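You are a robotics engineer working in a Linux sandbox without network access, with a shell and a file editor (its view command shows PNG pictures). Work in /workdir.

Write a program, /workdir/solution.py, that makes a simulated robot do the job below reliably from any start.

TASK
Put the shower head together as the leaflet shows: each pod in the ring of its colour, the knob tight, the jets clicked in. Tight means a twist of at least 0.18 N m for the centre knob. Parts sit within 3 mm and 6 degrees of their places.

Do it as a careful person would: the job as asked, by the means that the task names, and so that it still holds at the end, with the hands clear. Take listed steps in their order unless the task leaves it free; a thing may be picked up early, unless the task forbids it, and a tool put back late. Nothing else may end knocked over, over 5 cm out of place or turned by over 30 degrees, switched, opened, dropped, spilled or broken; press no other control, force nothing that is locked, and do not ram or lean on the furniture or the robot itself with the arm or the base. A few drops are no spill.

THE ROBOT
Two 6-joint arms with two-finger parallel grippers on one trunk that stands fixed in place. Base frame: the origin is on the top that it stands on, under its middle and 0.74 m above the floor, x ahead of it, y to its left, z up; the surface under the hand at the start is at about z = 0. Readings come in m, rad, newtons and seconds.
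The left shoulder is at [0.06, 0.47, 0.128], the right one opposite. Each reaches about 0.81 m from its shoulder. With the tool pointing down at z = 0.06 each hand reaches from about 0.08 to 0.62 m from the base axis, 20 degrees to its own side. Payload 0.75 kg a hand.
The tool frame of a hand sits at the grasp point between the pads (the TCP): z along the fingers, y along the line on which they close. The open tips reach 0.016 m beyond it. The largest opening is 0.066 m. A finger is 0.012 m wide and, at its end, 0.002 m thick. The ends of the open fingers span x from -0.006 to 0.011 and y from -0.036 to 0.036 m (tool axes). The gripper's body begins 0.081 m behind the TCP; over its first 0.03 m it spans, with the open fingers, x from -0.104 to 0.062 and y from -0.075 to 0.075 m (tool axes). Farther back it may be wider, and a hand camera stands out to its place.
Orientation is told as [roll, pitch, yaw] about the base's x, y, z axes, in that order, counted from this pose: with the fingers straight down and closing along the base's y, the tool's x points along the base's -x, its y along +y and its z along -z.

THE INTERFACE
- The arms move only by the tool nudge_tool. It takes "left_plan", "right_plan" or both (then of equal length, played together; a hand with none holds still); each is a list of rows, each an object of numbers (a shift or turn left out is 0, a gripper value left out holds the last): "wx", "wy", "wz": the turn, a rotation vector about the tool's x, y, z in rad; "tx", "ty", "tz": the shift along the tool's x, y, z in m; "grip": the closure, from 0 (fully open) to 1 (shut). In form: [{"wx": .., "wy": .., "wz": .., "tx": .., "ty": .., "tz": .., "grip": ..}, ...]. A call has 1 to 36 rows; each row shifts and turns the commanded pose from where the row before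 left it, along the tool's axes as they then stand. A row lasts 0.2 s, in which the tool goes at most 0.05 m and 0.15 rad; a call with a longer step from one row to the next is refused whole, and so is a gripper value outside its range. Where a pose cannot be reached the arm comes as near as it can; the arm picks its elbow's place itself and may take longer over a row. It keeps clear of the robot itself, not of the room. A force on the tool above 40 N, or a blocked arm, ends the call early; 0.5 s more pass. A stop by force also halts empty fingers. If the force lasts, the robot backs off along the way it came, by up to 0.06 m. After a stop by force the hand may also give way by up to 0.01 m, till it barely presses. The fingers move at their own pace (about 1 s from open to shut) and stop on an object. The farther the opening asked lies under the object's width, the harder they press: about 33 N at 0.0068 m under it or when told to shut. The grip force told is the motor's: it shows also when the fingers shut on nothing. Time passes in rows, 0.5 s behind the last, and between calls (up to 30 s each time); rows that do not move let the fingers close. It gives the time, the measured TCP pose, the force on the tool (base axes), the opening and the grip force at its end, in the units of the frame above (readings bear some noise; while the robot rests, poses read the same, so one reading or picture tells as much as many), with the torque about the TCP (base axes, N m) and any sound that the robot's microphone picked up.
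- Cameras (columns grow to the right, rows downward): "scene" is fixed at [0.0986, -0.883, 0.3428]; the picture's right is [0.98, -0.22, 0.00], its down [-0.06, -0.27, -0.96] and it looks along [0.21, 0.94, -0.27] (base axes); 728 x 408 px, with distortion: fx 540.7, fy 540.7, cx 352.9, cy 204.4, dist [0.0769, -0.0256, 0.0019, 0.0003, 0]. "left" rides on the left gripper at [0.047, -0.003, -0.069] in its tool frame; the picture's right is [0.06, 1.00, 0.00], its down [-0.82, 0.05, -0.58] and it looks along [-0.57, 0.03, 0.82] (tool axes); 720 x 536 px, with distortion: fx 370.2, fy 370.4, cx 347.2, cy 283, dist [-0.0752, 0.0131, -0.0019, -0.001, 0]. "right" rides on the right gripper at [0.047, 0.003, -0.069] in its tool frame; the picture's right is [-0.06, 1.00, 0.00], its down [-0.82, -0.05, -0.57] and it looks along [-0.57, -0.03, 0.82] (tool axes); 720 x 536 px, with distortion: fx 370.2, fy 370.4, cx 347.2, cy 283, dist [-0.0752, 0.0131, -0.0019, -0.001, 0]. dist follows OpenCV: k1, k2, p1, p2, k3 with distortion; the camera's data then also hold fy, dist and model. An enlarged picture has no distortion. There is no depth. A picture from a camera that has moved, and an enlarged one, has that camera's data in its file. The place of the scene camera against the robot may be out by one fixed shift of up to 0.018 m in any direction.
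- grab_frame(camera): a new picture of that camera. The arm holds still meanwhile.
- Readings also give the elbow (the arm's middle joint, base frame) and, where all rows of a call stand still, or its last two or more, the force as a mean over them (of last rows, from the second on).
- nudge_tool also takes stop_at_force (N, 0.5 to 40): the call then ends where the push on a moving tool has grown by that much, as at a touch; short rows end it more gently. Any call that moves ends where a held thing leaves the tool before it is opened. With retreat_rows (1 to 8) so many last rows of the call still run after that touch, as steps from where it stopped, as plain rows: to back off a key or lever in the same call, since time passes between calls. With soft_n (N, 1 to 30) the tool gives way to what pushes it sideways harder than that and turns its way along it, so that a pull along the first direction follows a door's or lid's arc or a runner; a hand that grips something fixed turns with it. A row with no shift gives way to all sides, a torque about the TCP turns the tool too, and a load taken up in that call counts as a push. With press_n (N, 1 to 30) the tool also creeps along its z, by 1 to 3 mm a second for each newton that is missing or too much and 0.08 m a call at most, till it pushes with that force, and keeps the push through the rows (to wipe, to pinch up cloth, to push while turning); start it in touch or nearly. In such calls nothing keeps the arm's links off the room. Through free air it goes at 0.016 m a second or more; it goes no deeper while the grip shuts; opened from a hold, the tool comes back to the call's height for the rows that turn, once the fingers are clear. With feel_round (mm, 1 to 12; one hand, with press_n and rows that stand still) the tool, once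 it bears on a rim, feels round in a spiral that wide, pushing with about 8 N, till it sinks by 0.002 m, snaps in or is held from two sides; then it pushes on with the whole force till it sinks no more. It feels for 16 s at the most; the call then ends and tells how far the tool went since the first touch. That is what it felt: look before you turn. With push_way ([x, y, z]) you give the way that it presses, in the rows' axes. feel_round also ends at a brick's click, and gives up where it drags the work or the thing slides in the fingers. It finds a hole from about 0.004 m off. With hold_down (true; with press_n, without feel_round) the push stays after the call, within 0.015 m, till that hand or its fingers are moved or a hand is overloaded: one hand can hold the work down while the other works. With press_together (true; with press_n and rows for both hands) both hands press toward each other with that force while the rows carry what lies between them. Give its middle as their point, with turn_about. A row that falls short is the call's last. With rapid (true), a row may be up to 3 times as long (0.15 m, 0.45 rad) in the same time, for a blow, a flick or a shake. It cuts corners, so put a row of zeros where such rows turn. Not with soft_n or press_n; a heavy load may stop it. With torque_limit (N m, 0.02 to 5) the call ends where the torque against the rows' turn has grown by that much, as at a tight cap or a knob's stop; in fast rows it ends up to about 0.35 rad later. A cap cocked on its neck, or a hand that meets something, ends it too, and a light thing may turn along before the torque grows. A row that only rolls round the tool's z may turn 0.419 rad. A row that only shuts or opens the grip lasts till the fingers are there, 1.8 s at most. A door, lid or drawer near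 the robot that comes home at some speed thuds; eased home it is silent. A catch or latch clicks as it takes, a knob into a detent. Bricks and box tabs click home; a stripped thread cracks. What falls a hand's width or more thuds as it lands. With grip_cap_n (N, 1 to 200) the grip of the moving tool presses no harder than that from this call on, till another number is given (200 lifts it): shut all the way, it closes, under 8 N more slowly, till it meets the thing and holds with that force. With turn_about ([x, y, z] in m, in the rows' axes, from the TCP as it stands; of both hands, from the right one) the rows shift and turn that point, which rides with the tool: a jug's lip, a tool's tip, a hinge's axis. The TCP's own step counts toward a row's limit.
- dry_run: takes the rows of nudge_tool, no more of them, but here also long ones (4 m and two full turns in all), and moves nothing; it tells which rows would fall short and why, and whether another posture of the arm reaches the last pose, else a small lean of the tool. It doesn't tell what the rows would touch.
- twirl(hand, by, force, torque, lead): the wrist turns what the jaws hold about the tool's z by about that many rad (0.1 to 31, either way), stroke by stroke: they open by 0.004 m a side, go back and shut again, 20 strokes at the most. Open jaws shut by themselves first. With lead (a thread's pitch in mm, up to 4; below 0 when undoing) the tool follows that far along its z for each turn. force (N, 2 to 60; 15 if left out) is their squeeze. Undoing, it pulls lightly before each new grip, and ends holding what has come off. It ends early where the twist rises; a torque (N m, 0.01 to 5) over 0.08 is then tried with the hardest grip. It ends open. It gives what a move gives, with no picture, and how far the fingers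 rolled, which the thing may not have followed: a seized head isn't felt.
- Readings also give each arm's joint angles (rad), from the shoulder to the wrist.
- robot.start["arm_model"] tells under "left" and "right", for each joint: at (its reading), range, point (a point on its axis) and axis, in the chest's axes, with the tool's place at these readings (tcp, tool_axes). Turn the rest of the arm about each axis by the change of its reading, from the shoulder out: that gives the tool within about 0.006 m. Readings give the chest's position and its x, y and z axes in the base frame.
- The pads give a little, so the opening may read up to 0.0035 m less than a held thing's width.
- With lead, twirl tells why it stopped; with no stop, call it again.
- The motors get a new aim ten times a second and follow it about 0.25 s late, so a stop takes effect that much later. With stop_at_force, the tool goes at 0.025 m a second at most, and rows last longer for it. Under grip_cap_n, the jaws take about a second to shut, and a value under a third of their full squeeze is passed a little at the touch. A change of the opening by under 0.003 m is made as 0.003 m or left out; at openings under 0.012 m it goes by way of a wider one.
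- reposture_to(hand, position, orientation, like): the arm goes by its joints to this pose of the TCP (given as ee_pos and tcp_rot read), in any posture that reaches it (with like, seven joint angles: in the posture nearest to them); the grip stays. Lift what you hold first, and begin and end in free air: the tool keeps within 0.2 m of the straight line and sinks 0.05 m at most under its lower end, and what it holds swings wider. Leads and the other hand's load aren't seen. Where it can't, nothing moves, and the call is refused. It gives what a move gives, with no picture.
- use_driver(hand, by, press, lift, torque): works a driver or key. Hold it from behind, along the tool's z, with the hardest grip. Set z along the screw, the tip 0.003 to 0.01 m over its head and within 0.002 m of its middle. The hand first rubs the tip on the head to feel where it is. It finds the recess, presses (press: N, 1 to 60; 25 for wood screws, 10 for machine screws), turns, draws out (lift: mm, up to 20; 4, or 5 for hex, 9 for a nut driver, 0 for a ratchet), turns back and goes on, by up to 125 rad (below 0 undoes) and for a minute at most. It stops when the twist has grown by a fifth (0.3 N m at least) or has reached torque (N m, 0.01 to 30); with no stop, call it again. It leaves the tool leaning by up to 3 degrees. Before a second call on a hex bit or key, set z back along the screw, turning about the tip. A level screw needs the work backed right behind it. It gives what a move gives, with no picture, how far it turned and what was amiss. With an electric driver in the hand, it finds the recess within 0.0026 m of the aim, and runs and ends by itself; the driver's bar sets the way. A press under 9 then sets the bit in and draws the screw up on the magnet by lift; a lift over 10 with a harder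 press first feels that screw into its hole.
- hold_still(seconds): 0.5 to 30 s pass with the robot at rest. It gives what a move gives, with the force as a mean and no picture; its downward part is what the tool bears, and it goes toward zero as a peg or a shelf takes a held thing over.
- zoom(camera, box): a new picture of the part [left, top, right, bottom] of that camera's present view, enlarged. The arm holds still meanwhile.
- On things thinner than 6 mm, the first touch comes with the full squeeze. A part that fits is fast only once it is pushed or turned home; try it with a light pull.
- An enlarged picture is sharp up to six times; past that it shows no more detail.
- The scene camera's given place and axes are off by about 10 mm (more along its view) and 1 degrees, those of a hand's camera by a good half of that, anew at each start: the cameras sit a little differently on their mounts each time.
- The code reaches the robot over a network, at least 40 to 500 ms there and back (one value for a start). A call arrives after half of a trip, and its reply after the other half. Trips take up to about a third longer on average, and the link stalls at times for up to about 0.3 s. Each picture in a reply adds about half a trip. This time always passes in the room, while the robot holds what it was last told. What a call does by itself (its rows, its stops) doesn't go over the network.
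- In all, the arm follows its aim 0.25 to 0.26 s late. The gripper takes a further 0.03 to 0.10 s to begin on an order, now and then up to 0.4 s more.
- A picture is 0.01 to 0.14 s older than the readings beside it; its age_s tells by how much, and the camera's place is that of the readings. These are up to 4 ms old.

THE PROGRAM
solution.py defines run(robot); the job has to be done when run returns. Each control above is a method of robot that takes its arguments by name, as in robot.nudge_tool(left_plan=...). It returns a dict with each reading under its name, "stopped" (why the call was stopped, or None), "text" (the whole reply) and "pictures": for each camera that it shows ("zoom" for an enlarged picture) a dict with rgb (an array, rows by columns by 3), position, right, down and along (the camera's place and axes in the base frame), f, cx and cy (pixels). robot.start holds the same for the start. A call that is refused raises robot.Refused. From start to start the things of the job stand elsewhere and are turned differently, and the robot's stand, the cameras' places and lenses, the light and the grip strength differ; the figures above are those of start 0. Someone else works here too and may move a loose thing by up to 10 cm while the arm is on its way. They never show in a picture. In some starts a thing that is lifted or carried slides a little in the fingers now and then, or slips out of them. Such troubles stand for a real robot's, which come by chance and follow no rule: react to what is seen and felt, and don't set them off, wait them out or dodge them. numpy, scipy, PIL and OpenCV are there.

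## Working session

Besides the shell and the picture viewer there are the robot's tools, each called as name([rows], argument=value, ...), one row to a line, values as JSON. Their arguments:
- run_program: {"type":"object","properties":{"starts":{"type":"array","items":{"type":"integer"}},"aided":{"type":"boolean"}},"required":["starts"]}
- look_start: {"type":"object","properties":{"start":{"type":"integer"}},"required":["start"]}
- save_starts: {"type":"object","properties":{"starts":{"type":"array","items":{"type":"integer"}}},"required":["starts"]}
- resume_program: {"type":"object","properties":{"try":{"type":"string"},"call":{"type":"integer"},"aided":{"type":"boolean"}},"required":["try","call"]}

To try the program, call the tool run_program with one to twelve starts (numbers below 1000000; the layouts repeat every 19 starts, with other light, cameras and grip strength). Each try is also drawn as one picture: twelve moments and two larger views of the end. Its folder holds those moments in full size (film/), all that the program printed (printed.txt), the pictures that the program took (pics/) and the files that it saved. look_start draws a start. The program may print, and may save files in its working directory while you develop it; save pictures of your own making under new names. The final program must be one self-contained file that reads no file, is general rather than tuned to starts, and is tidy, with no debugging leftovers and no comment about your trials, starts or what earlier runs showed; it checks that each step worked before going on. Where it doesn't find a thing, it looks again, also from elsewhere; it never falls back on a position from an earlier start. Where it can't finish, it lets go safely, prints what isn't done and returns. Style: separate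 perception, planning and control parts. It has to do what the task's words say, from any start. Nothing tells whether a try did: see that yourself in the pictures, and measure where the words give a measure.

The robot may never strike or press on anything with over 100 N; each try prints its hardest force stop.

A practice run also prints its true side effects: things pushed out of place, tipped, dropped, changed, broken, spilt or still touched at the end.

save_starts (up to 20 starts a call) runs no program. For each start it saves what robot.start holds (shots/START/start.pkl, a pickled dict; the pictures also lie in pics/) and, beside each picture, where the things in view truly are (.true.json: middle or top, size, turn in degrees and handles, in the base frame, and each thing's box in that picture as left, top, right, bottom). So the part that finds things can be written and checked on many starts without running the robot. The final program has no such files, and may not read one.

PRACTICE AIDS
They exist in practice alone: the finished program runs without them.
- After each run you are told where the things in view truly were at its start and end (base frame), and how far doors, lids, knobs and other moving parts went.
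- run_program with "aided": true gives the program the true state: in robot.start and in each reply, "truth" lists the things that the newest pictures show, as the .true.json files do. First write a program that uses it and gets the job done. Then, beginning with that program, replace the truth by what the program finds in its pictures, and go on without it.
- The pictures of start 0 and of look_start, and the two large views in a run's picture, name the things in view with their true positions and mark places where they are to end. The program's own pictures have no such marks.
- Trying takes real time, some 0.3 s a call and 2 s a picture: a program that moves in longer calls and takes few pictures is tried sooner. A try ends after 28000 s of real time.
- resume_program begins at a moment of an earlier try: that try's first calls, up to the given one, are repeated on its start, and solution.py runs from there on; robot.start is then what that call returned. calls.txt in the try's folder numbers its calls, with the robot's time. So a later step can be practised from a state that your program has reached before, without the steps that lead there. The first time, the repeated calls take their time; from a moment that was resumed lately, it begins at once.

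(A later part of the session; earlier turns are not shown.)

run_program(starts=[2,6,7,8,10,12,13,14,15,16,17,18], aided=true)

```text
start 2: the program ran to its end; ended at 2137 s after 704 calls; force stops 0; side effects: none; picture: runs/018_start2/film.png
truly, at the start (base frame, m): clay bead pod middle [0.228, 0.08, 0.02], turned 59.0 degrees; mineral bead pod middle [0.192, -0.174, 0.008], turned 28.0 degrees; carbon bead pod middle [0.188, 0.226, 0.008], turned -128.0 degrees; flow limiter middle [0.459, 0.031, 0.02], turned 66.0 degrees; channel plate middle [0.429, 0.267, 0.019], turned 103.0 degrees; massage rotor middle [0.4, 0.129, 0.018], turned -132.0 degrees; spray plate middle [0.361, -0.24, 0.019], turned 161.0 degrees; jet nozzle middle [0.275, -0.21, 0.022], turned -90.0 degrees; jet nozzle middle [0.24, -0.395, 0.02], turned 162.0 degrees; jet nozzle middle [0.188, -0.22, 0.008], turned 42.0 degrees; jet nozzle middle [0.314, -0.331, 0.02], turned -169.0 degrees; centre knob middle [0.474, -0.388, 0.021], turned 101.0 degrees; shower head body middle [0.354, -0.07, 0.044], turned -90.0 degrees; shower head parts board middle [0.36, -0.07, 0.015], turned -90.0 degrees; shower head leaflet middle [0.613, -0.143, 0.133], turned -91.0 degrees; small yellow t-shirt middle [0.295, 0.417, 0.03], its own corners (two of the hem, then the upper outer ends) [[0.241, 0.401, 0.001], [0.254, 0.463, 0.001], [0.277, 0.512, 0.001], [0.34, 0.399, 0.001]], the middle of its top edge [0.283, 0.468, 0.033], 21% lying open
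truly, at the end (base frame, m): flow limiter middle [0.387, -0.07, 0.026], turned -146.0 degrees; channel plate middle [0.415, -0.07, 0.042], turned -91.0 degrees; massage rotor middle [0.416, -0.07, 0.044], turned -169.0 degrees; spray plate middle [0.416, -0.071, 0.058], turned -90.0 degrees; jet nozzle middle [0.392, -0.095, 0.059], turned -84.0 degrees; jet nozzle middle [0.392, -0.047, 0.059], turned -154.0 degrees; jet nozzle middle [0.44, -0.095, 0.059], turned 79.0 degrees; jet nozzle middle [0.44, -0.047, 0.059], turned -166.0 degrees; centre knob middle [0.416, -0.07, 0.073], turned -23.0 degrees; small yellow t-shirt middle [0.295, 0.417, 0.03], its own corners (two of the hem, then the upper outer ends) [[0.241, 0.401, 0.001], [0.254, 0.463, 0.001], [0.277, 0.512, 0.001], [0.34, 0.399, 0.001]], the middle of its top edge [0.283, 0.468, 0.033], 21% lying open; hand towel middle [0.116, -0.659, 0.433], its own corners [[-0.005, -0.662, 0.305], [0.234, -0.669, 0.307], [0.232, -0.646, 0.315], [-0.002, -0.651, 0.316]], 6% lying open; shower head body middle [0.354, -0.07, 0.044], turned -90.0 degrees; shower head parts board middle [0.36, -0.07, 0.015], turned -90.0 degrees; shower head leaflet middle [0.613, -0.143, 0.133], turned -91.0 degrees
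ne_up [1.85 0.95 0.84] yaw 0.27 elbow 1.05
[651 p156]     line_up [-0.28  0.63  0.48] yaw 0.15 elbow 1.06
[653 p156]    press 6 [-0.42  1.04  0.73] [1.3, 1.3, 12.1] slant 0
[654 p156]    press 10 [-1.    0.72  0.49] [0.3, 1.0, 15.7] slant 0
[655 p156]   >> ['heard: snap']
[655 p156]    press 14 [-1.18  1.11 -0.71] [2.5, 3.5, 20.8] slant 0
[661 p158]    bowl 0.82 [-0.24 -0.25 -0.16] 0.15 heading -1.08
[661 p158] seat check jet score 0.77 col 0.85 [386.51 -98.52  56.75] tilt 0.6 | truth off [-5.49 -3.52 -2.25] tilt 0 
[661 p158]    off seat [0.17 0.18 0.66] 0.68
[661 p158] ===== jet t=3422 clock=1993.5
[665 p160] inspect right jet score 0.89 col 0.58 [ 181.32 -220.49    7.06] tilt 0.5 | truth off [-6.68 -0.49 -0.94] tilt 0 bear 1.0
[665 p160] errand right SEAT merit -1.2 open 27 psi 0 slant 1 t=3434
[667 p161]   hover 0.63 [0.4 0.4 0. ]
[669 p161]     line_up [0.73 1.29 0.1 ] yaw -0.09 elbow 2.09
[670 p161]     line_up [-0.33  0.83  0.27] yaw -0.09 elbow 2.10
[672 p161]   closed in [-0.17  0.81  1.04]
[673 p161]   gap 11.4 13.0 29.9 [0.12 1.   0.65]
[676 p162]   in hand 0.86 [ 3.46  0.   16.15] -> [ 3.11  0.59 16.78] axis [ -0.08  -0.   -57.3 ] -> [ -0.37   0.58 -57.29]
[678 p162]     line_up [ 0.75 -0.47 -1.41] yaw 0.16 elbow 0.85
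[679 p162]     line_up [0.56 1.77 2.94] yaw 0.22 elbow 0.84
[680 p162]     line_up [-0.04  0.96  0.46] yaw -0.13 elbow 0.85
[681 p162]     line_up [-0.49  0.56 -2.06] yaw -0.03 elbow 0.86
[682 p163]   in hand 0.86 [ 3.11  0.59 16.78] -> [ 3.32  0.71 16.53] axis [ -0.37   0.58 -57.29] -> [ -0.71   0.14 -57.29]
[683 p163]    sunk [-0.02  0.7   1.39] [1.3, 1.1, 4.8]
[684 p163]    pushed [-0.3   0.34  1.14] [0.1, 0.0, 8.3]
[691 p165]    bowl 0.80 [ 0.16 -0.02  0.6 ] -0.02 heading -1.09
[691 p165] seat check jet score 0.68 col 0.87 [434.35 -99.61  58.4 ] tilt 0.6 | truth off [-4.65 -4.61 -1.6 ] tilt 0 
[691 p165]    off seat [-0.25 -0.06  1.78] 0.46
[691 p165] ===== fasten t=3539 clock=2088.5
[694 p165]     line_up [0.67 1.81 1.76] yaw 0.10 elbow 0.82
[695 p165]     line_up [ 0.79 -0.5  -2.53] yaw 0.20 elbow 0.84
[697 p165]    press 6 [ 0.9  -0.52  0.06] [1.6, 2.3, 11.4] slant 0
[698 p165]   >> ['heard: snap']
[698 p165]    press 10 [ 1.08 -0.39 -0.73] [2.1, 1.8, 17.9] slant 0
[704 p167]    bowl 0.85 [-0.37 -0.04 -0.75] -0.03 heading -1.13
[704 p167] seat check jet score 0.75 col 0.72 [434.27 -99.65  56.49] tilt 0.4 | truth off [-5.73 -4.65 -2.51] tilt 0 
[704 p167]    off seat [-0.03  0.01  0.63] 0.29
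The shower head is put together.

start 6: the program ran to its end; ended at 167 s after 117 calls; force stops 0; side effects: none; picture: runs/018_start6/film.png
truly, at the start (base frame, m): clay bead pod middle [0.174, 0.204, 0.008], turned 120.0 degrees; mineral bead pod middle [0.2, 0.224, 0.008], turned 167.0 degrees; carbon bead pod middle [0.228, 0.075, 0.02], turned 21.0 degrees; flow limiter middle [0.277, 0.102, 0.02], turned -138.0 degrees; channel plate middle [0.358, 0.19, 0.02], turned -11.0 degrees; massage rotor middle [0.474, 0.055, 0.018], turned -166.0 degrees; spray plate middle [0.428, -0.197, 0.019], turned -80.0 degrees; jet nozzle middle [0.266, -0.377, 0.02], turned -60.0 degrees; jet nozzle middle [0.243, -0.232, 0.02], turned -158.0 degrees; jet nozzle middle [0.422, -0.381, 0.02], turned -88.0 degrees; centre knob middle [0.47, -0.367, 0.021], turned 70.0 degrees; shower head body middle [0.354, -0.07, 0.044], turned -90.0 degrees; shower head parts board middle [0.36, -0.07, 0.015], turned -90.0 degrees; small yellow t-shirt middle [0.295, 0.417, 0.03], its own corners (two of the hem, then the upper outer ends) [[0.241, 0.401, 0.001], [0.254, 0.463, 0.001], [0.277, 0.512, 0.001], [0.34, 0.399, 0.001]], the middle of its top edge [0.283, 0.468, 0.033], 21% lying open; shower head leaflet middle [0.634, -0.027, 0.133], turned -91.0 degrees
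truly, at the end (base frame, m): clay bead pod middle [0.174, 0.204, 0.008], turned 120.0 degrees; mineral bead pod middle [0.2, 0.224, 0.008], turned 167.0 degrees; carbon bead pod middle [0.228, 0.075, 0.02], turned 21.0 degrees; flow limiter middle [0.277, 0.102, 0.02], turned -138.0 degrees; channel plate middle [0.358, 0.19, 0.02], turned -11.0 degrees; massage rotor middle [0.474, 0.055, 0.018], turned -166.0 degrees; spray plate middle [0.428, -0.197, 0.019], turned -80.0 degrees; jet nozzle middle [0.47, -0.287, 0.02], turned -106.0 degrees; jet nozzle middle [0.266, -0.377, 0.02], turned -60.0 degrees; jet nozzle middle [0.243, -0.232, 0.02], turned -158.0 degrees; jet nozzle middle [0.422, -0.381, 0.02], turned -88.0 degrees; centre knob middle [0.47, -0.367, 0.021], turned 70.0 degrees; small yellow t-shirt middle [0.295, 0.417, 0.03], its own corners (two of the hem, then the upper outer ends) [[0.241, 0.401, 0.001], [0.254, 0.463, 0.001], [0.277, 0.512, 0.001], [0.34, 0.399, 0.001]], the middle of its top edge [0.283, 0.468, 0.033], 21% lying open; hand towel middle [0.116, -0.659, 0.433], its own corners [[-0.005, -0.662, 0.305], [0.234, -0.669, 0.307], [0.232, -0.646, 0.315], [-0.002, -0.651, 0.316]], 6% lying open; shower head body middle [0.354, -0.07, 0.044], turned -90.0 degrees; shower head parts board middle [0.36, -0.07, 0.015], turned -90.0 degrees
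[41 p18] sight right [] 0
[41 p18] SETBACK bearings the pictures for the calibration do not agree
[79 p36] sight right [] 0
[79 p36] SETBACK bearings the pictures for the calibration do not agree
[117 p54] sight right [] 0
[117 p54] SETBACK bearings the pictures for the calibration do not agree
Given up, since the pictures for the calibration do not agree.  Not fitted: 1 x flow limiter, 1 x white pod, 1 x black pod, 1 x brown pod, 1 x channel plate, 1 x rotor, 1 x spray plate, 1 x centre knob, 4 x jet.

start 7: the simulator could not run this start; take another

start 8: the program ran to its end; ended at 2364 s after 725 calls; force stops 0; side effects: none; picture: runs/018_start8/film.png
truly, at the start (base frame, m): clay bead pod middle [0.275, 0.155, 0.02], turned -90.0 degrees; mineral bead pod middle [0.209, 0.193, 0.008], turned -61.0 degrees; carbon bead pod middle [0.181, 0.083, 0.008], turned -146.0 degrees; flow limiter middle [0.391, 0.038, 0.02], turned -164.0 degrees; channel plate middle [0.286, 0.243, 0.02], turned -91.0 degrees; massage rotor middle [0.332, 0.081, 0.018], turned 117.0 degrees; spray plate middle [0.429, -0.217, 0.019], turned 162.0 degrees; jet nozzle middle [0.307, -0.156, 0.02], turned -135.0 degrees; jet nozzle middle [0.198, -0.392, 0.008], turned -71.0 degrees; jet nozzle middle [0.208, -0.186, 0.008], turned -124.0 degrees; jet nozzle middle [0.361, -0.337, 0.02], turned -29.0 degrees; centre knob middle [0.467, -0.332, 0.021], turned 53.0 degrees; shower head body middle [0.354, -0.07, 0.044], turned -90.0 degrees; shower head parts board middle [0.36, -0.07, 0.015], turned -90.0 degrees; shower head leaflet middle [0.613, -0.158, 0.133], turned -91.0 degrees; small yellow t-shirt middle [0.295, 0.417, 0.03], its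 own corners (two of the hem, then the upper outer ends) [[0.241, 0.401, 0.001], [0.254, 0.463, 0.001], [0.277, 0.512, 0.001], [0.34, 0.399, 0.001]], the middle of its top edge [0.283, 0.468, 0.033], 21% lying open
truly, at the end (base frame, m): clay bead pod middle [0.416, -0.099, 0.026], turned -79.0 degrees; flow limiter middle [0.388, -0.07, 0.026], turned -42.0 degrees; channel plate middle [0.416, -0.07, 0.042], turned -89.0 degrees; massage rotor middle [0.416, -0.07, 0.044], turned 118.0 degrees; spray plate middle [0.416, -0.07, 0.058], turned -91.0 degrees; jet nozzle middle [0.392, -0.046, 0.059], turned -91.0 degrees; jet nozzle middle [0.392, -0.094, 0.059], turned -65.0 degrees; jet nozzle middle [0.44, -0.094, 0.059], turned -169.0 degrees; jet nozzle middle [0.441, -0.046, 0.059], turned -13.0 degrees; centre knob middle [0.416, -0.07, 0.073], turned -54.0 degrees; small yellow t-shirt middle [0.295, 0.417, 0.03], its own corners (two of the hem, then the upper outer ends) [[0.241, 0.401, 0.001], [0.254, 0.463, 0.001], [0.277, 0.512, 0.001], [0.34, 0.399, 0.001]], the middle of its top edge [0.283, 0.468, 0.033], 21% lying open; hand towel middle [0.116, -0.659, 0.433], its own corners [[-0.005, -0.662, 0.305], [0.234, -0.669, 0.307], [0.232, -0.646, 0.315], [-0.002, -0.651, 0.316]], 6% lying open; shower head body middle [0.355, -0.07, 0.044], turned -90.0 degrees; shower head parts board middle [0.36, -0.07, 0.015], turned -90.0 degrees; shower head leaflet middle [0.613, -0.158, 0.133], turned -91.0 degrees
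 -1.89 -1.94] tilt 0 
[670 p157]    off seat [0.35 0.28 1.66] 0.60
[670 p157] ===== fasten t=3831 clock=2192.2
[673 p157]     line_up [0.96 0.82 1.85] yaw 0.17 elbow 1.01
[674 p157]     line_up [-0.2   0.3  -1.24] yaw -0.00 elbow 1.03
[676 p157]    press 6 [-0.82  0.3   1.86] [0.3, -1.2, 9.9] slant 0
[677 p157]    press 10 [-0.81  0.18  1.76] [1.0, 0.5, 14.5] slant 0
[678 p157]   >> ['heard: snap']
[678 p157]    press 14 [-0.83  0.06  0.77] [0.5, 1.8, 18.3] slant 0
[684 p159]    bowl 0.85 [-0.23 -0.47  0.03] -0.17 heading -1.32
[684 p159] seat check jet score 0.78 col 0.91 [393.13 -95.23  56.89] tilt 2.7 | truth off [ 1.13 -1.23 -2.11] tilt 0 
[684 p159]    off seat [0.34 0.58 0.47] 2.77
[684 p159] ===== jet t=3895 clock=2236.0
[688 p161] inspect right jet score 0.89 col 0.82 [ 208.39 -186.44    6.74] tilt 0.5 | truth off [ 0.39 -0.44 -1.26] tilt 0 bear 0.4
[688 p161] errand right SEAT merit -1.1 open 27 psi 0 slant 1 t=3907
[690 p162]   hover 0.67 [0. 0. 0.]
[692 p162]     line_up [ 0.6   0.86 -0.46] yaw 0.12 elbow 1.95
[694 p162]   closed in [0.25 0.8  1.48]
[695 p162]   gap 11.5 13.0 29.0 [0.12 0.69 1.09]
[698 p163]   in hand 0.85 [ 3.35  0.   16.58] -> [ 3.41 -0.01 16.96] axis [  0.01  -0.   -57.3 ] -> [ -0.13   0.6  -57.29]
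[700 p163]     line_up [1.27 1.29 1.22] yaw 0.19 elbow 0.82
[701 p163]     line_up [ 0.37 -0.56  0.73] yaw -0.10 elbow 0.83
[702 p164]   in hand 0.86 [ 3.41 -0.01 16.96] -> [ 3.47  0.05 16.91] axis [ -0.13   0.6  -57.29] -> [ -0.31   0.16 -57.29]
[703 p164]    sunk [ 0.34 -0.07  1.23] [1.0, 1.1, 5.0]
[704 p164]    pushed [ 0.24 -0.07  0.93] [-0.2, -0.2, 14.4]
[711 p166]    bowl 0.91 [ 0.09  0.14 -0.04] 0.04 heading -1.28
[711 p166] seat check jet score 0.67 col 0.81 [441.53 -96.48  57.68] tilt 1.0 | truth off [ 1.53 -2.48 -2.32] tilt 0 
[711 p166]    off seat [0.36 0.05 1.56] 0.69
[711 p166] ===== fasten t=3997 clock=2313.1
[714 p166]     line_up [1.2  0.93 1.6 ] yaw -0.13 elbow 0.78
[715 p166]     line_up [ 0.07  0.11 -0.19] yaw -0.13 elbow 0.79
[717 p166]    press 6 [-0.06  0.32  1.81] [-0.8, 0.7, 9.6] slant 0
[718 p166]    press 10 [-0.16  0.42  1.61] [1.6, 1.6, 17.5] slant 0
[719 p166]   >> ['heard: snap']
[719 p166]    press 14 [-0.38  0.3   0.51] [1.1, 0.9, 18.0] slant 0
[725 p168]    bowl 0.89 [ 0.15 -0.07 -0.29] 0.03 heading -1.25
[725 p168] seat check jet score 0.66 col 0.84 [441.34 -96.44  56.37] tilt 0.6 | truth off [ 1.34 -2.44 -2.63] tilt 0 
[725 p168]    off seat [0.1  0.11 0.53] 0.61
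The shower head is put together.

start 10: the program did not end by itself; ended at 216 s after 94 calls; force stops 0; side effects: none; picture: runs/018_start10/film.png
truly, at the start (base frame, m): clay bead pod middle [0.177, 0.214, 0.008], turned -104.0 degrees; mineral bead pod middle [0.234, 0.059, 0.02], turned 106.0 degrees; carbon bead pod middle [0.231, 0.222, 0.02], turned 149.0 degrees; flow limiter middle [0.347, 0.137, 0.02], turned -102.0 degrees; channel plate middle [0.476, 0.222, 0.02], turned 116.0 degrees; massage rotor middle [0.385, 0.048, 0.018], turned -99.0 degrees; spray plate middle [0.366, -0.21, 0.019], turned -69.0 degrees; jet nozzle middle [0.33, 0.026, 0.02], turned 105.0 degrees; jet nozzle middle [0.266, -0.147, 0.02], turned -103.0 degrees; jet nozzle middle [0.195, -0.198, 0.008], turned 148.0 degrees; jet nozzle middle [0.449, -0.443, 0.006], turned -1.0 degrees; centre knob middle [0.44, -0.335, 0.021], turned 57.0 degrees; shower head body middle [0.354, -0.07, 0.044], turned -90.0 degrees; shower head parts board middle [0.36, -0.07, 0.015], turned -90.0 degrees; small yellow t-shirt middle [0.295, 0.417, 0.03], its own corners (two of the hem, then the upper outer ends) [[0.241, 0.401, 0.001], [0.254, 0.463, 0.001], [0.277, 0.512, 0.001], [0.34, 0.399, 0.001]], the middle of its top edge [0.283, 0.468, 0.033], 21% lying open; shower head leaflet middle [0.62, -0.07, 0.133], turned -90.0 degrees
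truly, at the end (base frame, m): clay bead pod middle [0.177, 0.214, 0.008], turned -104.0 degrees; mineral bead pod middle [0.234, 0.059, 0.02], turned 106.0 degrees; carbon bead pod middle [0.231, 0.222, 0.02], turned 149.0 degrees; flow limiter middle [0.347, 0.137, 0.02], turned -102.0 degrees; channel plate middle [0.476, 0.222, 0.02], turned 116.0 degrees; massage rotor middle [0.385, 0.048, 0.018], turned -99.0 degrees; spray plate middle [0.366, -0.21, 0.019], turned -69.0 degrees; jet nozzle middle [0.33, 0.026, 0.02], turned 105.0 degrees; jet nozzle middle [0.266, -0.147, 0.02], turned -103.0 degrees; jet nozzle middle [0.195, -0.198, 0.008], turned 148.0 degrees; jet nozzle middle [0.449, -0.443, 0.006], turned -1.0 degrees; centre knob middle [0.44, -0.335, 0.021], turned 57.0 degrees; shower head body middle [0.354, -0.07, 0.044], turned -90.0 degrees; shower head parts board middle [0.36, -0.07, 0.015], turned -90.0 degrees; shower head leaflet middle [0.62, -0.07, 0.133], turned -90.0 degrees; hand towel middle [0.116, -0.659, 0.433], its own corners [[-0.005, -0.662, 0.305], [0.234, -0.669, 0.307], [0.232, -0.646, 0.315], [-0.002, -0.651, 0.316]], 6% lying open
[57 p26] sight right [0.91 0.93 0.9  0.9  0.93 0.91 0.92 0.92] 8
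[70 p32] sight right [0.74 0.75 0.78 0.77 0.79 0.75] 6
[70 p32] adjust [0.12 0.08 0.18 0.13 0.1  0.1  0.1  0.07 0.19 0.19 0.16 0.13 0.2  0.16] [410.95 -64.37   9.52] 0.47113551867908166 0.2604066726896242 
   [-0.    0.27  0.06  2.01 -0.4   0.31 -3.12 -5.02 -0.41 -0.08  0.26  0.05]
[87 p40] sight left [0.87 0.87 0.86 0.86 0.87 0.89 0.88 0.89] 8

start 12: the program ran to its end; ended at 1480 s after 539 calls; force stops 0; side effects: none; picture: runs/018_start12/film.png
truly, at the start (base frame, m): clay bead pod middle [0.197, 0.093, 0.008], turned -53.0 degrees; mineral bead pod middle [0.18, 0.157, 0.008], turned 12.0 degrees; carbon bead pod middle [0.199, 0.195, 0.008], turned 89.0 degrees; flow limiter middle [0.283, -0.154, 0.02], turned -37.0 degrees; channel plate middle [0.434, 0.221, 0.02], turned 149.0 degrees; massage rotor middle [0.343, 0.085, 0.018], turned 47.0 degrees; spray plate middle [0.379, -0.251, 0.019], turned -179.0 degrees; jet nozzle middle [0.314, 0.004, 0.02], turned 168.0 degrees; jet nozzle middle [0.275, -0.255, 0.022], turned -90.0 degrees; jet nozzle middle [0.275, -0.3, 0.022], turned -90.0 degrees; jet nozzle middle [0.315, -0.41, 0.008], turned 165.0 degrees; centre knob middle [0.307, -0.343, 0.021], turned 22.0 degrees; small yellow t-shirt middle [0.295, 0.417, 0.03], its own corners (two of the hem, then the upper outer ends) [[0.241, 0.401, 0.001], [0.254, 0.463, 0.001], [0.277, 0.512, 0.001], [0.34, 0.399, 0.001]], the middle of its top edge [0.283, 0.468, 0.033], 21% lying open; shower head body middle [0.354, -0.07, 0.044], turned -90.0 degrees; shower head parts board middle [0.36, -0.07, 0.015], turned -90.0 degrees; shower head leaflet middle [0.625, -0.089, 0.133], turned -87.0 degrees
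truly, at the end (base frame, m): mineral bead pod middle [0.444, -0.07, 0.026], turned -64.0 degrees; channel plate middle [0.14, 0.089, 0.008], turned 142.0 degrees; massage rotor middle [0.343, 0.085, 0.018], turned 47.0 degrees; spray plate middle [0.379, -0.251, 0.019], turned -179.0 degrees; jet nozzle middle [0.314, 0.004, 0.02], turned 168.0 degrees; jet nozzle middle [0.275, -0.255, 0.022], turned -90.0 degrees; jet nozzle middle [0.275, -0.3, 0.022], turned -90.0 degrees; jet nozzle middle [0.315, -0.41, 0.008], turned 165.0 degrees; centre knob middle [0.307, -0.343, 0.021], turned 22.0 degrees; small yellow t-shirt middle [0.295, 0.417, 0.03], its own corners (two of the hem, then the upper outer ends) [[0.241, 0.401, 0.001], [0.254, 0.463, 0.001], [0.277, 0.512, 0.001], [0.34, 0.399, 0.001]], the middle of its top edge [0.283, 0.468, 0.033], 21% lying open; hand towel middle [0.116, -0.659, 0.433], its own corners [[-0.005, -0.662, 0.305], [0.234, -0.669, 0.307], [0.232, -0.646, 0.315], [-0.002, -0.651, 0.316]], 6% lying open; shower head body middle [0.354, -0.07, 0.044], turned -90.0 degrees; shower head parts board middle [0.36, -0.07, 0.015], turned -90.0 degrees
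p [ 0.19 -0.98  1.17] yaw -0.15 elbow 1.66
[464 p149]   closed in [-0.2  -0.08  1.29]
[465 p149]   gap 18.7 20.0 31.2 [0.54 0.22 1.4 ]
[468 p150]   in hand 0.88 [ 2.84  0.   16.9 ] -> [ 2.76  0.17 16.71] axis [  0.06   0.   -57.3 ] -> [  0.09   0.28 -57.3 ]
[470 p150]     line_up [ 0.23 -1.05 -0.63] yaw -0.08 elbow 1.68
[471 p151]   in hand 0.87 [ 2.76  0.17 16.71] -> [ 2.78  0.17 16.7 ] axis [  0.09   0.28 -57.3 ] -> [  0.09   0.24 -57.3 ]
[472 p151]    sunk [ 0.38 -1.76 -0.72] [-0.4, 0.1, 1.6]
[473 p151]    pushed [ 0.28 -1.36 -1.22] [0.6, -2.5, 5.5]
[482 p154] inspect left channel plate score 0.79 col 0.86 [140.13  88.67   7.51] tilt 0.1 | truth off [ 0.13  0.67 -0.49] tilt 0 bear -1.1
[482 p154] errand right SEAT merit -1.0 open 34 psi 0 slant 0 t=2444
[485 p155]   hover 0.17 [ 0.  -1.6  0. ]
[485 p155] SETBACK it is no longer where it was
[495 p158] inspect left channel plate score 0.84 col 0.87 [140.22  88.7    7.51] tilt 0.2 | truth off [ 0.22  0.7  -0.49] tilt 0 bear -1.1
[495 p158] errand right SEAT merit -1.0 open 34 psi 0 slant 0 t=2473
[498 p159]   hover 0.19 [-0.2 -1.6  0. ]
[498 p159] SETBACK it is no longer where it was
[508 p162] inspect left channel plate score 0.78 col 0.85 [140.18  88.83   7.47] tilt 0.1 | truth off [ 0.18  0.83 -0.53] tilt 0 bear -1.1
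[508 p162] errand left to [140.   90.    8.5] tilt 0 merit -2.8 open 34 psi 0 slant 0 t=2500
[510 p163]   hover 0.62 [-0.2  0.   0. ]
[512 p163]     line_up [-0.16 -1.31 -0.01] yaw -0.33 elbow 1.67
[513 p163]     line_up [ 0.45 -0.72 -1.  ] yaw -0.33 elbow 1.67
[515 p163]   closed in [ 0.67 -0.01  0.42]
[516 p163]   gap 18.7 20.0 31.5 [ 0.86 -0.14  0.03]
[519 p164]   in hand 0.87 [ 3.26  0.   15.53] -> [ 3.08  0.17 15.89] axis [ -0.2   0.  -57.3] -> [ -0.11   0.13 -57.3 ]
[521 p164]     line_up [ 0.99 -0.48  0.2 ] yaw -0.14 elbow 1.68
[522 p165]   in hand 0.87 [ 3.08  0.17 15.89] -> [ 3.09  0.16 15.9 ] axis [ -0.11   0.13 -57.3 ] -> [ -0.12   0.1  -57.3 ]
[523 p165]    sunk [ 0.73 -0.48 -1.29] [-0.8, 0.9, 5.9]
[524 p165]    pushed [ 0.73 -0.53 -1.29] [0.5, -2.4, 10.4]
[533 p168] inspect left channel plate score 0.81 col 0.88 [140.67  89.64   7.61] tilt 0.2 | truth off [ 0.67  0.64 -0.39] tilt 0 bear -1.1
[533 p168] errand right SEAT merit -1.0 open 34 psi 0 slant 0 t=2551
[536 p169]   hover 0.19 [-0.2 -1.8  0. ]
[536 p169] SETBACK it is no longer where it was
Given up, since it is no longer where it was.  Not fitted: 1 x channel plate, 1 x rotor, 1 x spray plate, 1 x centre knob, 4 x jet.

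start 13: the program ran to its end; ended at 2627 s after 828 calls; force stops 0; side effects: none; picture: runs/018_start13/film.png
truly, at the start (base frame, m): clay bead pod middle [0.198, 0.109, 0.011], turned -86.0 degrees; mineral bead pod middle [0.184, 0.166, 0.008], turned 65.0 degrees; carbon bead pod middle [0.252, 0.05, 0.02], turned -147.0 degrees; flow limiter middle [0.287, -0.21, 0.02], turned -20.0 degrees; channel plate middle [0.378, 0.192, 0.02], turned -128.0 degrees; massage rotor middle [0.368, 0.03, 0.018], turned -123.0 degrees; spray plate middle [0.44, -0.273, 0.019], turned 23.0 degrees; jet nozzle middle [0.277, -0.04, 0.02], turned 124.0 degrees; jet nozzle middle [0.228, -0.23, 0.02], turned -103.0 degrees; jet nozzle middle [0.191, -0.249, 0.008], turned 24.0 degrees; jet nozzle middle [0.344, -0.42, 0.02], turned 83.0 degrees; centre knob middle [0.44, -0.392, 0.021], turned -55.0 degrees; shower head body middle [0.354, -0.12, 0.044], turned -90.0 degrees; shower head parts board middle [0.36, -0.12, 0.015], turned -90.0 degrees; shower head leaflet middle [0.633, -0.118, 0.133], turned -89.0 degrees; small yellow t-shirt middle [0.295, 0.367, 0.03], its own corners (two of the hem, then the upper outer ends) [[0.241, 0.351, 0.001], [0.254, 0.413, 0.001], [0.277, 0.462, 0.001], [0.34, 0.349, 0.001]], the middle of its top edge [0.283, 0.418, 0.033], 21% lying open
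truly, at the end (base frame, m): clay bead pod middle [0.414, -0.15, 0.026], turned -94.0 degrees; mineral bead pod middle [0.444, -0.121, 0.026], turned -3.0 degrees; carbon bead pod middle [0.415, -0.092, 0.026], turned -133.0 degrees; flow limiter middle [0.386, -0.121, 0.026], turned -50.0 degrees; channel plate middle [0.415, -0.121, 0.042], turned -90.0 degrees; massage rotor middle [0.415, -0.121, 0.044], turned -124.0 degrees; spray plate middle [0.414, -0.121, 0.058], turned -90.0 degrees; jet nozzle middle [0.439, -0.097, 0.059], turned 120.0 degrees; jet nozzle middle [0.39, -0.145, 0.059], turned -105.0 degrees; jet nozzle middle [0.438, -0.145, 0.059], turned 77.0 degrees; jet nozzle middle [0.39, -0.097, 0.059], turned 60.0 degrees; centre knob middle [0.415, -0.121, 0.073], turned -67.0 degrees; small yellow t-shirt middle [0.295, 0.367, 0.03], its own corners (two of the hem, then the upper outer ends) [[0.241, 0.351, 0.001], [0.254, 0.413, 0.001], [0.277, 0.462, 0.001], [0.34, 0.349, 0.001]], the middle of its top edge [0.283, 0.418, 0.033], 21% lying open; shower head body middle [0.353, -0.12, 0.044], turned -90.0 degrees; shower head parts board middle [0.36, -0.12, 0.015], turned -90.0 degrees; hand towel middle [0.116, -0.709, 0.433], its own corners [[-0.005, -0.712, 0.305], [0.234, -0.719, 0.307], [0.232, -0.696, 0.315], [-0.002, -0.701, 0.316]], 6% lying open
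37 -0.28 -0.49] yaw 0.08 elbow 1.18
[776 p231]    press 6 [0.13 0.4  0.01] [1.2, 0.5, 10.5] slant 0
[777 p231]    press 10 [ 0.13  0.2  -0.08] [1.1, 1.8, 17.8] slant 0
[778 p231]   >> ['heard: snap']
[778 p231]    press 14 [ 0.17  0.13 -0.74] [2.9, 1.6, 24.4] slant 0
[784 p233]    bowl 0.85 [-0.2  -0.22  0.05] -0.01 heading 1.01
[784 p233] seat check jet score 0.76 col 0.89 [ 404.55 -141.75   56.51] tilt 1.9 | truth off [13.55  3.25 -2.49] tilt 0 
[784 p233]    off seat [ 0.52  0.37 -0.33] 2.08
[784 p233] ===== jet t=3977 clock=2461.6
[788 p235] inspect right jet score 0.86 col 0.69 [ 205.41 -246.02    6.86] tilt 0.1 | truth off [14.41  2.98 -1.14] tilt 0 bear 0.4
[788 p235] errand right SEAT merit -0.4 open 27 psi 0 slant 0 t=3990
[790 p236]   hover 0.62 [0. 0. 0.]
[792 p236]     line_up [ 0.59  0.97 -1.01] yaw -0.02 elbow 2.14
[794 p236]   closed in [-0.81  1.7   1.19]
[795 p236]   gap 11.6 13.0 33.1 [-0.8   1.69  0.89]
[798 p237]   in hand 0.88 [ 4.12  0.   16.39] -> [ 4.   -0.69 16.87] axis [  0.11  -0.   -57.3 ] -> [ -0.33   0.72 -57.29]
[800 p237]     line_up [1.74 0.49 1.24] yaw -0.16 elbow 0.96
[801 p237]     line_up [ 0.66  1.19 -2.25] yaw 0.17 elbow 0.96
[802 p237]     line_up [-0.86  0.52  1.32] yaw -0.05 elbow 0.97
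[803 p237]     line_up [ 1.62 -1.27 -0.4 ] yaw 0.06 elbow 0.96
[804 p237]     line_up [-0.3   0.73  0.39] yaw 0.11 elbow 0.96
[805 p238]   in hand 0.87 [ 4.   -0.69 16.87] -> [ 4.1  -0.65 16.75] axis [ -0.33   0.72 -57.29] -> [ -0.64   0.33 -57.29]
[806 p238]    sunk [-0.31  0.49  0.79] [0.4, 0.5, 1.0]
[807 p238]    pushed [-0.3   0.14 -0.12] [0.8, 0.8, 8.9]
[814 p240]    bowl 0.80 [ 0.24  0.34 -0.49] 0.02 heading 1.03
[814 p240] seat check jet score 0.73 col 0.88 [ 452.51 -140.15   57.01] tilt 1.1 | truth off [14.51  4.85 -2.99] tilt 0 
[814 p240]    off seat [-0.01  0.78  0.65] 1.45
[814 p240] ===== fasten t=4110 clock=2568.6
[817 p240]     line_up [1.36 0.23 0.35] yaw -0.01 elbow 0.94
[818 p240]     line_up [-0.57  1.    0.69] yaw 0.14 elbow 0.95
[819 p240]     line_up [-0.11  1.19  0.57] yaw -0.03 elbow 0.94
[821 p240]    press 6 [0.3  1.68 0.08] [2.7, 2.7, 16.8] slant 0
[822 p240]   >> ['heard: snap']
[822 p240]    press 10 [ 0.53  0.96 -0.71] [3.9, 2.9, 19.5] slant 0
[828 p242]    bowl 0.77 [-0.46 -0.46  0.62] -0.04 heading 0.99
[828 p242] seat check jet score 0.62 col 0.67 [ 451.99 -141.11   56.72] tilt 0.7 | truth off [13.99  3.89 -2.28] tilt 0 
[828 p242]    off seat [-0.16  0.21 -0.27] 0.98
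The shower head is put together.

start 14: the simulator could not run this start; take another

start 15: the program ran to its end; ended at 2058 s after 691 calls; force stops 0; side effects: none; picture: runs/018_start15/film.png
truly, at the start (base frame, m): clay bead pod middle [0.199, 0.097, 0.008], turned 168.0 degrees; mineral bead pod middle [0.248, 0.125, 0.02], turned -155.0 degrees; carbon bead pod middle [0.215, 0.212, 0.011], turned -91.0 degrees; flow limiter middle [0.337, 0.134, 0.02], turned -90.0 degrees; channel plate middle [0.341, 0.249, 0.02], turned 78.0 degrees; massage rotor middle [0.453, 0.076, 0.018], turned 50.0 degrees; spray plate middle [0.433, -0.243, 0.019], turned 102.0 degrees; jet nozzle middle [0.308, -0.202, 0.02], turned -94.0 degrees; jet nozzle middle [0.197, -0.196, 0.008], turned -66.0 degrees; jet nozzle middle [0.237, -0.222, 0.02], turned -107.0 degrees; jet nozzle middle [0.444, -0.377, 0.02], turned -142.0 degrees; centre knob middle [0.379, -0.361, 0.021], turned 125.0 degrees; shower head body middle [0.354, -0.07, 0.044], turned -90.0 degrees; shower head parts board middle [0.36, -0.07, 0.015], turned -90.0 degrees; shower head leaflet middle [0.618, -0.127, 0.133], turned -87.0 degrees; small yellow t-shirt middle [0.295, 0.417, 0.03], its own corners (two of the hem, then the upper outer ends) [[0.241, 0.401, 0.001], [0.253, 0.463, 0.001], [0.277, 0.513, 0.001], [0.34, 0.399, 0.001]], the middle of its top edge [0.283, 0.468, 0.033], 21% lying open
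truly, at the end (base frame, m): flow limiter middle [0.388, -0.07, 0.026], turned -172.0 degrees; channel plate middle [0.416, -0.07, 0.042], turned -90.0 degrees; massage rotor middle [0.416, -0.071, 0.044], turned 42.0 degrees; spray plate middle [0.416, -0.07, 0.058], turned -90.0 degrees; jet nozzle middle [0.392, -0.046, 0.059], turned -44.0 degrees; jet nozzle middle [0.44, -0.095, 0.059], turned -35.0 degrees; jet nozzle middle [0.44, -0.047, 0.059], turned -107.0 degrees; jet nozzle middle [0.392, -0.094, 0.059], turned -145.0 degrees; centre knob middle [0.416, -0.07, 0.073], turned 121.0 degrees; small yellow t-shirt middle [0.295, 0.417, 0.03], its own corners (two of the hem, then the upper outer ends) [[0.241, 0.401, 0.001], [0.253, 0.463, 0.001], [0.277, 0.513, 0.001], [0.34, 0.399, 0.001]], the middle of its top edge [0.283, 0.468, 0.033], 21% lying open; shower head body middle [0.355, -0.07, 0.044], turned -90.0 degrees; shower head parts board middle [0.36, -0.07, 0.015], turned -90.0 degrees; shower head leaflet middle [0.618, -0.127, 0.133], turned -87.0 degrees
37 p155] ===== jet t=3275 clock=1865.3
[641 p157] inspect right jet score 0.86 col 0.53 [ 200.66 -196.43    8.09] tilt 0.5 | truth off [ 3.66 -0.43  0.09] tilt 0 bear 0.4
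[641 p157] errand right SEAT merit -1.2 open 27 psi 0 slant 1 t=3286
[643 p158]   hover 0.65 [0.  0.2 0. ]
[645 p158]     line_up [ 0.97  1.92 -0.38] yaw -0.18 elbow 1.99
[646 p158]     line_up [ 0.09  0.41 -0.29] yaw 0.17 elbow 2.00
[648 p158]   closed in [0.31 0.3  0.94]
[649 p158]   gap 11.5 13.0 29.7 [0.09 0.28 0.54]
[652 p159]   in hand 0.85 [ 3.12  0.   16.04] -> [ 2.54 -0.12 16.  ] axis [ -0.12  -0.   -57.3 ] -> [ -0.81   0.22 -57.29]
[654 p159]     line_up [1.48 1.09 1.71] yaw -0.04 elbow 0.79
[655 p159]     line_up [-0.    0.87 -0.2 ] yaw 0.19 elbow 0.79
[656 p159]     line_up [-0.98 -1.   -3.31] yaw -0.21 elbow 0.81
[657 p159]     line_up [-0.16  1.15  1.92] yaw 0.19 elbow 0.80
[658 p159]     line_up [-0.74  0.92  0.01] yaw -0.21 elbow 0.81
[659 p159]     line_up [-0.22  0.78  0.41] yaw 0.08 elbow 0.80
[660 p160]   in hand 0.88 [ 2.54 -0.12 16.  ] -> [ 2.6  -0.11 17.61] axis [ -0.81   0.22 -57.29] -> [ -1.03   0.17 -57.29]
[663 p160]     line_up [1.   0.75 0.71] yaw 0.07 elbow 0.80
[664 p160]     line_up [0.02 1.08 0.5 ] yaw 0.02 elbow 0.79
[665 p160]     line_up [-0.22  0.45 -1.19] yaw 0.19 elbow 0.81
[666 p161]   in hand 0.87 [ 2.6  -0.11 17.61] -> [ 2.6  -0.11 17.61] axis [ -1.03   0.17 -57.29] -> [ -1.02   0.15 -57.29]
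[667 p161]    sunk [-0.08  0.36  1.81] [1.0, 0.8, 5.8]
[668 p161]    pushed [-0.32  0.25  1.71] [2.2, 1.0, 9.1]
[675 p163]    bowl 0.78 [-0.12  0.12 -0.5 ] 0.01 heading -0.69
[675 p163] seat check jet score 0.76 col 0.89 [444.1  -95.67  59.88] tilt 0.5 | truth off [ 4.1  -1.67 -0.12] tilt 0 
[675 p163]    off seat [-0.16  0.31  1.58] 0.39
[675 p163] ===== fasten t=3450 clock=2003.8
[678 p163]     line_up [1.61 0.28 1.62] yaw 0.08 elbow 0.76
[679 p163]     line_up [-0.33  0.31 -1.98] yaw 0.08 elbow 0.77
[681 p163]    press 6 [-0.2   0.77  1.72] [2.9, 2.8, 15.7] slant 0
[682 p163]    press 10 [-0.39  0.71  1.72] [0.1, 1.2, 17.9] slant 0
[683 p163]    press 14 [-0.64  0.26  1.62] [-1.3, -2.0, 18.9] slant 0
[684 p163]   >> ['heard: snap']
[684 p163]    press 18 [-0.21  0.18  0.82] [2.5, 0.7, 24.9] slant 0
[690 p165]    bowl 0.83 [-0.14 -0.32  0.52] -0.05 heading -0.75
[690 p165] seat check jet score 0.69 col 0.64 [444.09 -96.28  59.62] tilt 0.4 | truth off [ 4.09 -1.28  0.62] tilt 0 
[690 p165]    off seat [-0.12  0.07  0.8 ] 0.46
The shower head is put together.

start 16: the program ran to its end; ended at 961 s after 379 calls; force stops 0; side effects: none; picture: runs/018_start16/film.png
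truly, at the start (base frame, m): clay bead pod middle [0.209, 0.231, 0.008], turned 61.0 degrees; mineral bead pod middle [0.236, -0.172, 0.02], turned -100.0 degrees; carbon bead pod middle [0.23, 0.147, 0.02], turned 20.0 degrees; flow limiter middle [0.323, 0.148, 0.02], turned -84.0 degrees; channel plate middle [0.397, 0.271, 0.018], turned -107.0 degrees; massage rotor middle [0.449, 0.105, 0.018], turned -46.0 degrees; spray plate middle [0.37, -0.198, 0.019], turned 86.0 degrees; jet nozzle middle [0.278, 0.009, 0.02], turned 32.0 degrees; jet nozzle middle [0.185, -0.167, 0.008], turned 64.0 degrees; jet nozzle middle [0.275, -0.3, 0.022], turned -90.0 degrees; jet nozzle middle [0.428, -0.334, 0.02], turned 59.0 degrees; centre knob middle [0.466, -0.309, 0.021], turned 86.0 degrees; shower head body middle [0.354, -0.07, 0.044], turned -90.0 degrees; shower head parts board middle [0.36, -0.07, 0.015], turned -90.0 degrees; shower head leaflet middle [0.625, -0.099, 0.133], turned -90.0 degrees; small yellow t-shirt middle [0.295, 0.417, 0.03], its own corners (two of the hem, then the upper outer ends) [[0.241, 0.401, 0.001], [0.254, 0.463, 0.001], [0.277, 0.512, 0.001], [0.34, 0.399, 0.001]], the middle of its top edge [0.283, 0.468, 0.033], 21% lying open
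truly, at the end (base frame, m): clay bead pod middle [0.209, 0.231, 0.008], turned 61.0 degrees; mineral bead pod middle [0.444, -0.071, 0.026], turned -168.0 degrees; carbon bead pod middle [0.23, 0.147, 0.02], turned 20.0 degrees; flow limiter middle [0.386, -0.071, 0.026], turned -167.0 degrees; channel plate middle [0.397, 0.271, 0.018], turned -107.0 degrees; massage rotor middle [0.449, 0.105, 0.018], turned -46.0 degrees; spray plate middle [0.37, -0.198, 0.019], turned 86.0 degrees; jet nozzle middle [0.278, 0.009, 0.02], turned 32.0 degrees; jet nozzle middle [0.185, -0.167, 0.008], turned 64.0 degrees; jet nozzle middle [0.275, -0.3, 0.022], turned -90.0 degrees; jet nozzle middle [0.428, -0.334, 0.02], turned 59.0 degrees; centre knob middle [0.466, -0.309, 0.021], turned 86.0 degrees; small yellow t-shirt middle [0.295, 0.417, 0.03], its own corners (two of the hem, then the upper outer ends) [[0.241, 0.401, 0.001], [0.254, 0.463, 0.001], [0.277, 0.512, 0.001], [0.34, 0.399, 0.001]], the middle of its top edge [0.283, 0.468, 0.033], 21% lying open; hand towel middle [0.116, -0.659, 0.433], its own corners [[-0.005, -0.662, 0.305], [0.234, -0.669, 0.307], [0.232, -0.646, 0.315], [-0.002, -0.651, 0.316]], 6% lying open; shower head body middle [0.354, -0.07, 0.044], turned -90.0 degrees; shower head parts board middle [0.36, -0.07, 0.015], turned -90.0 degrees
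ack pod score 0.14 col 0.00 [508.   247.86  17.3 ] tilt 150.6 | truth off [278.   100.86  -2.7 ] tilt 0 bear -0.3
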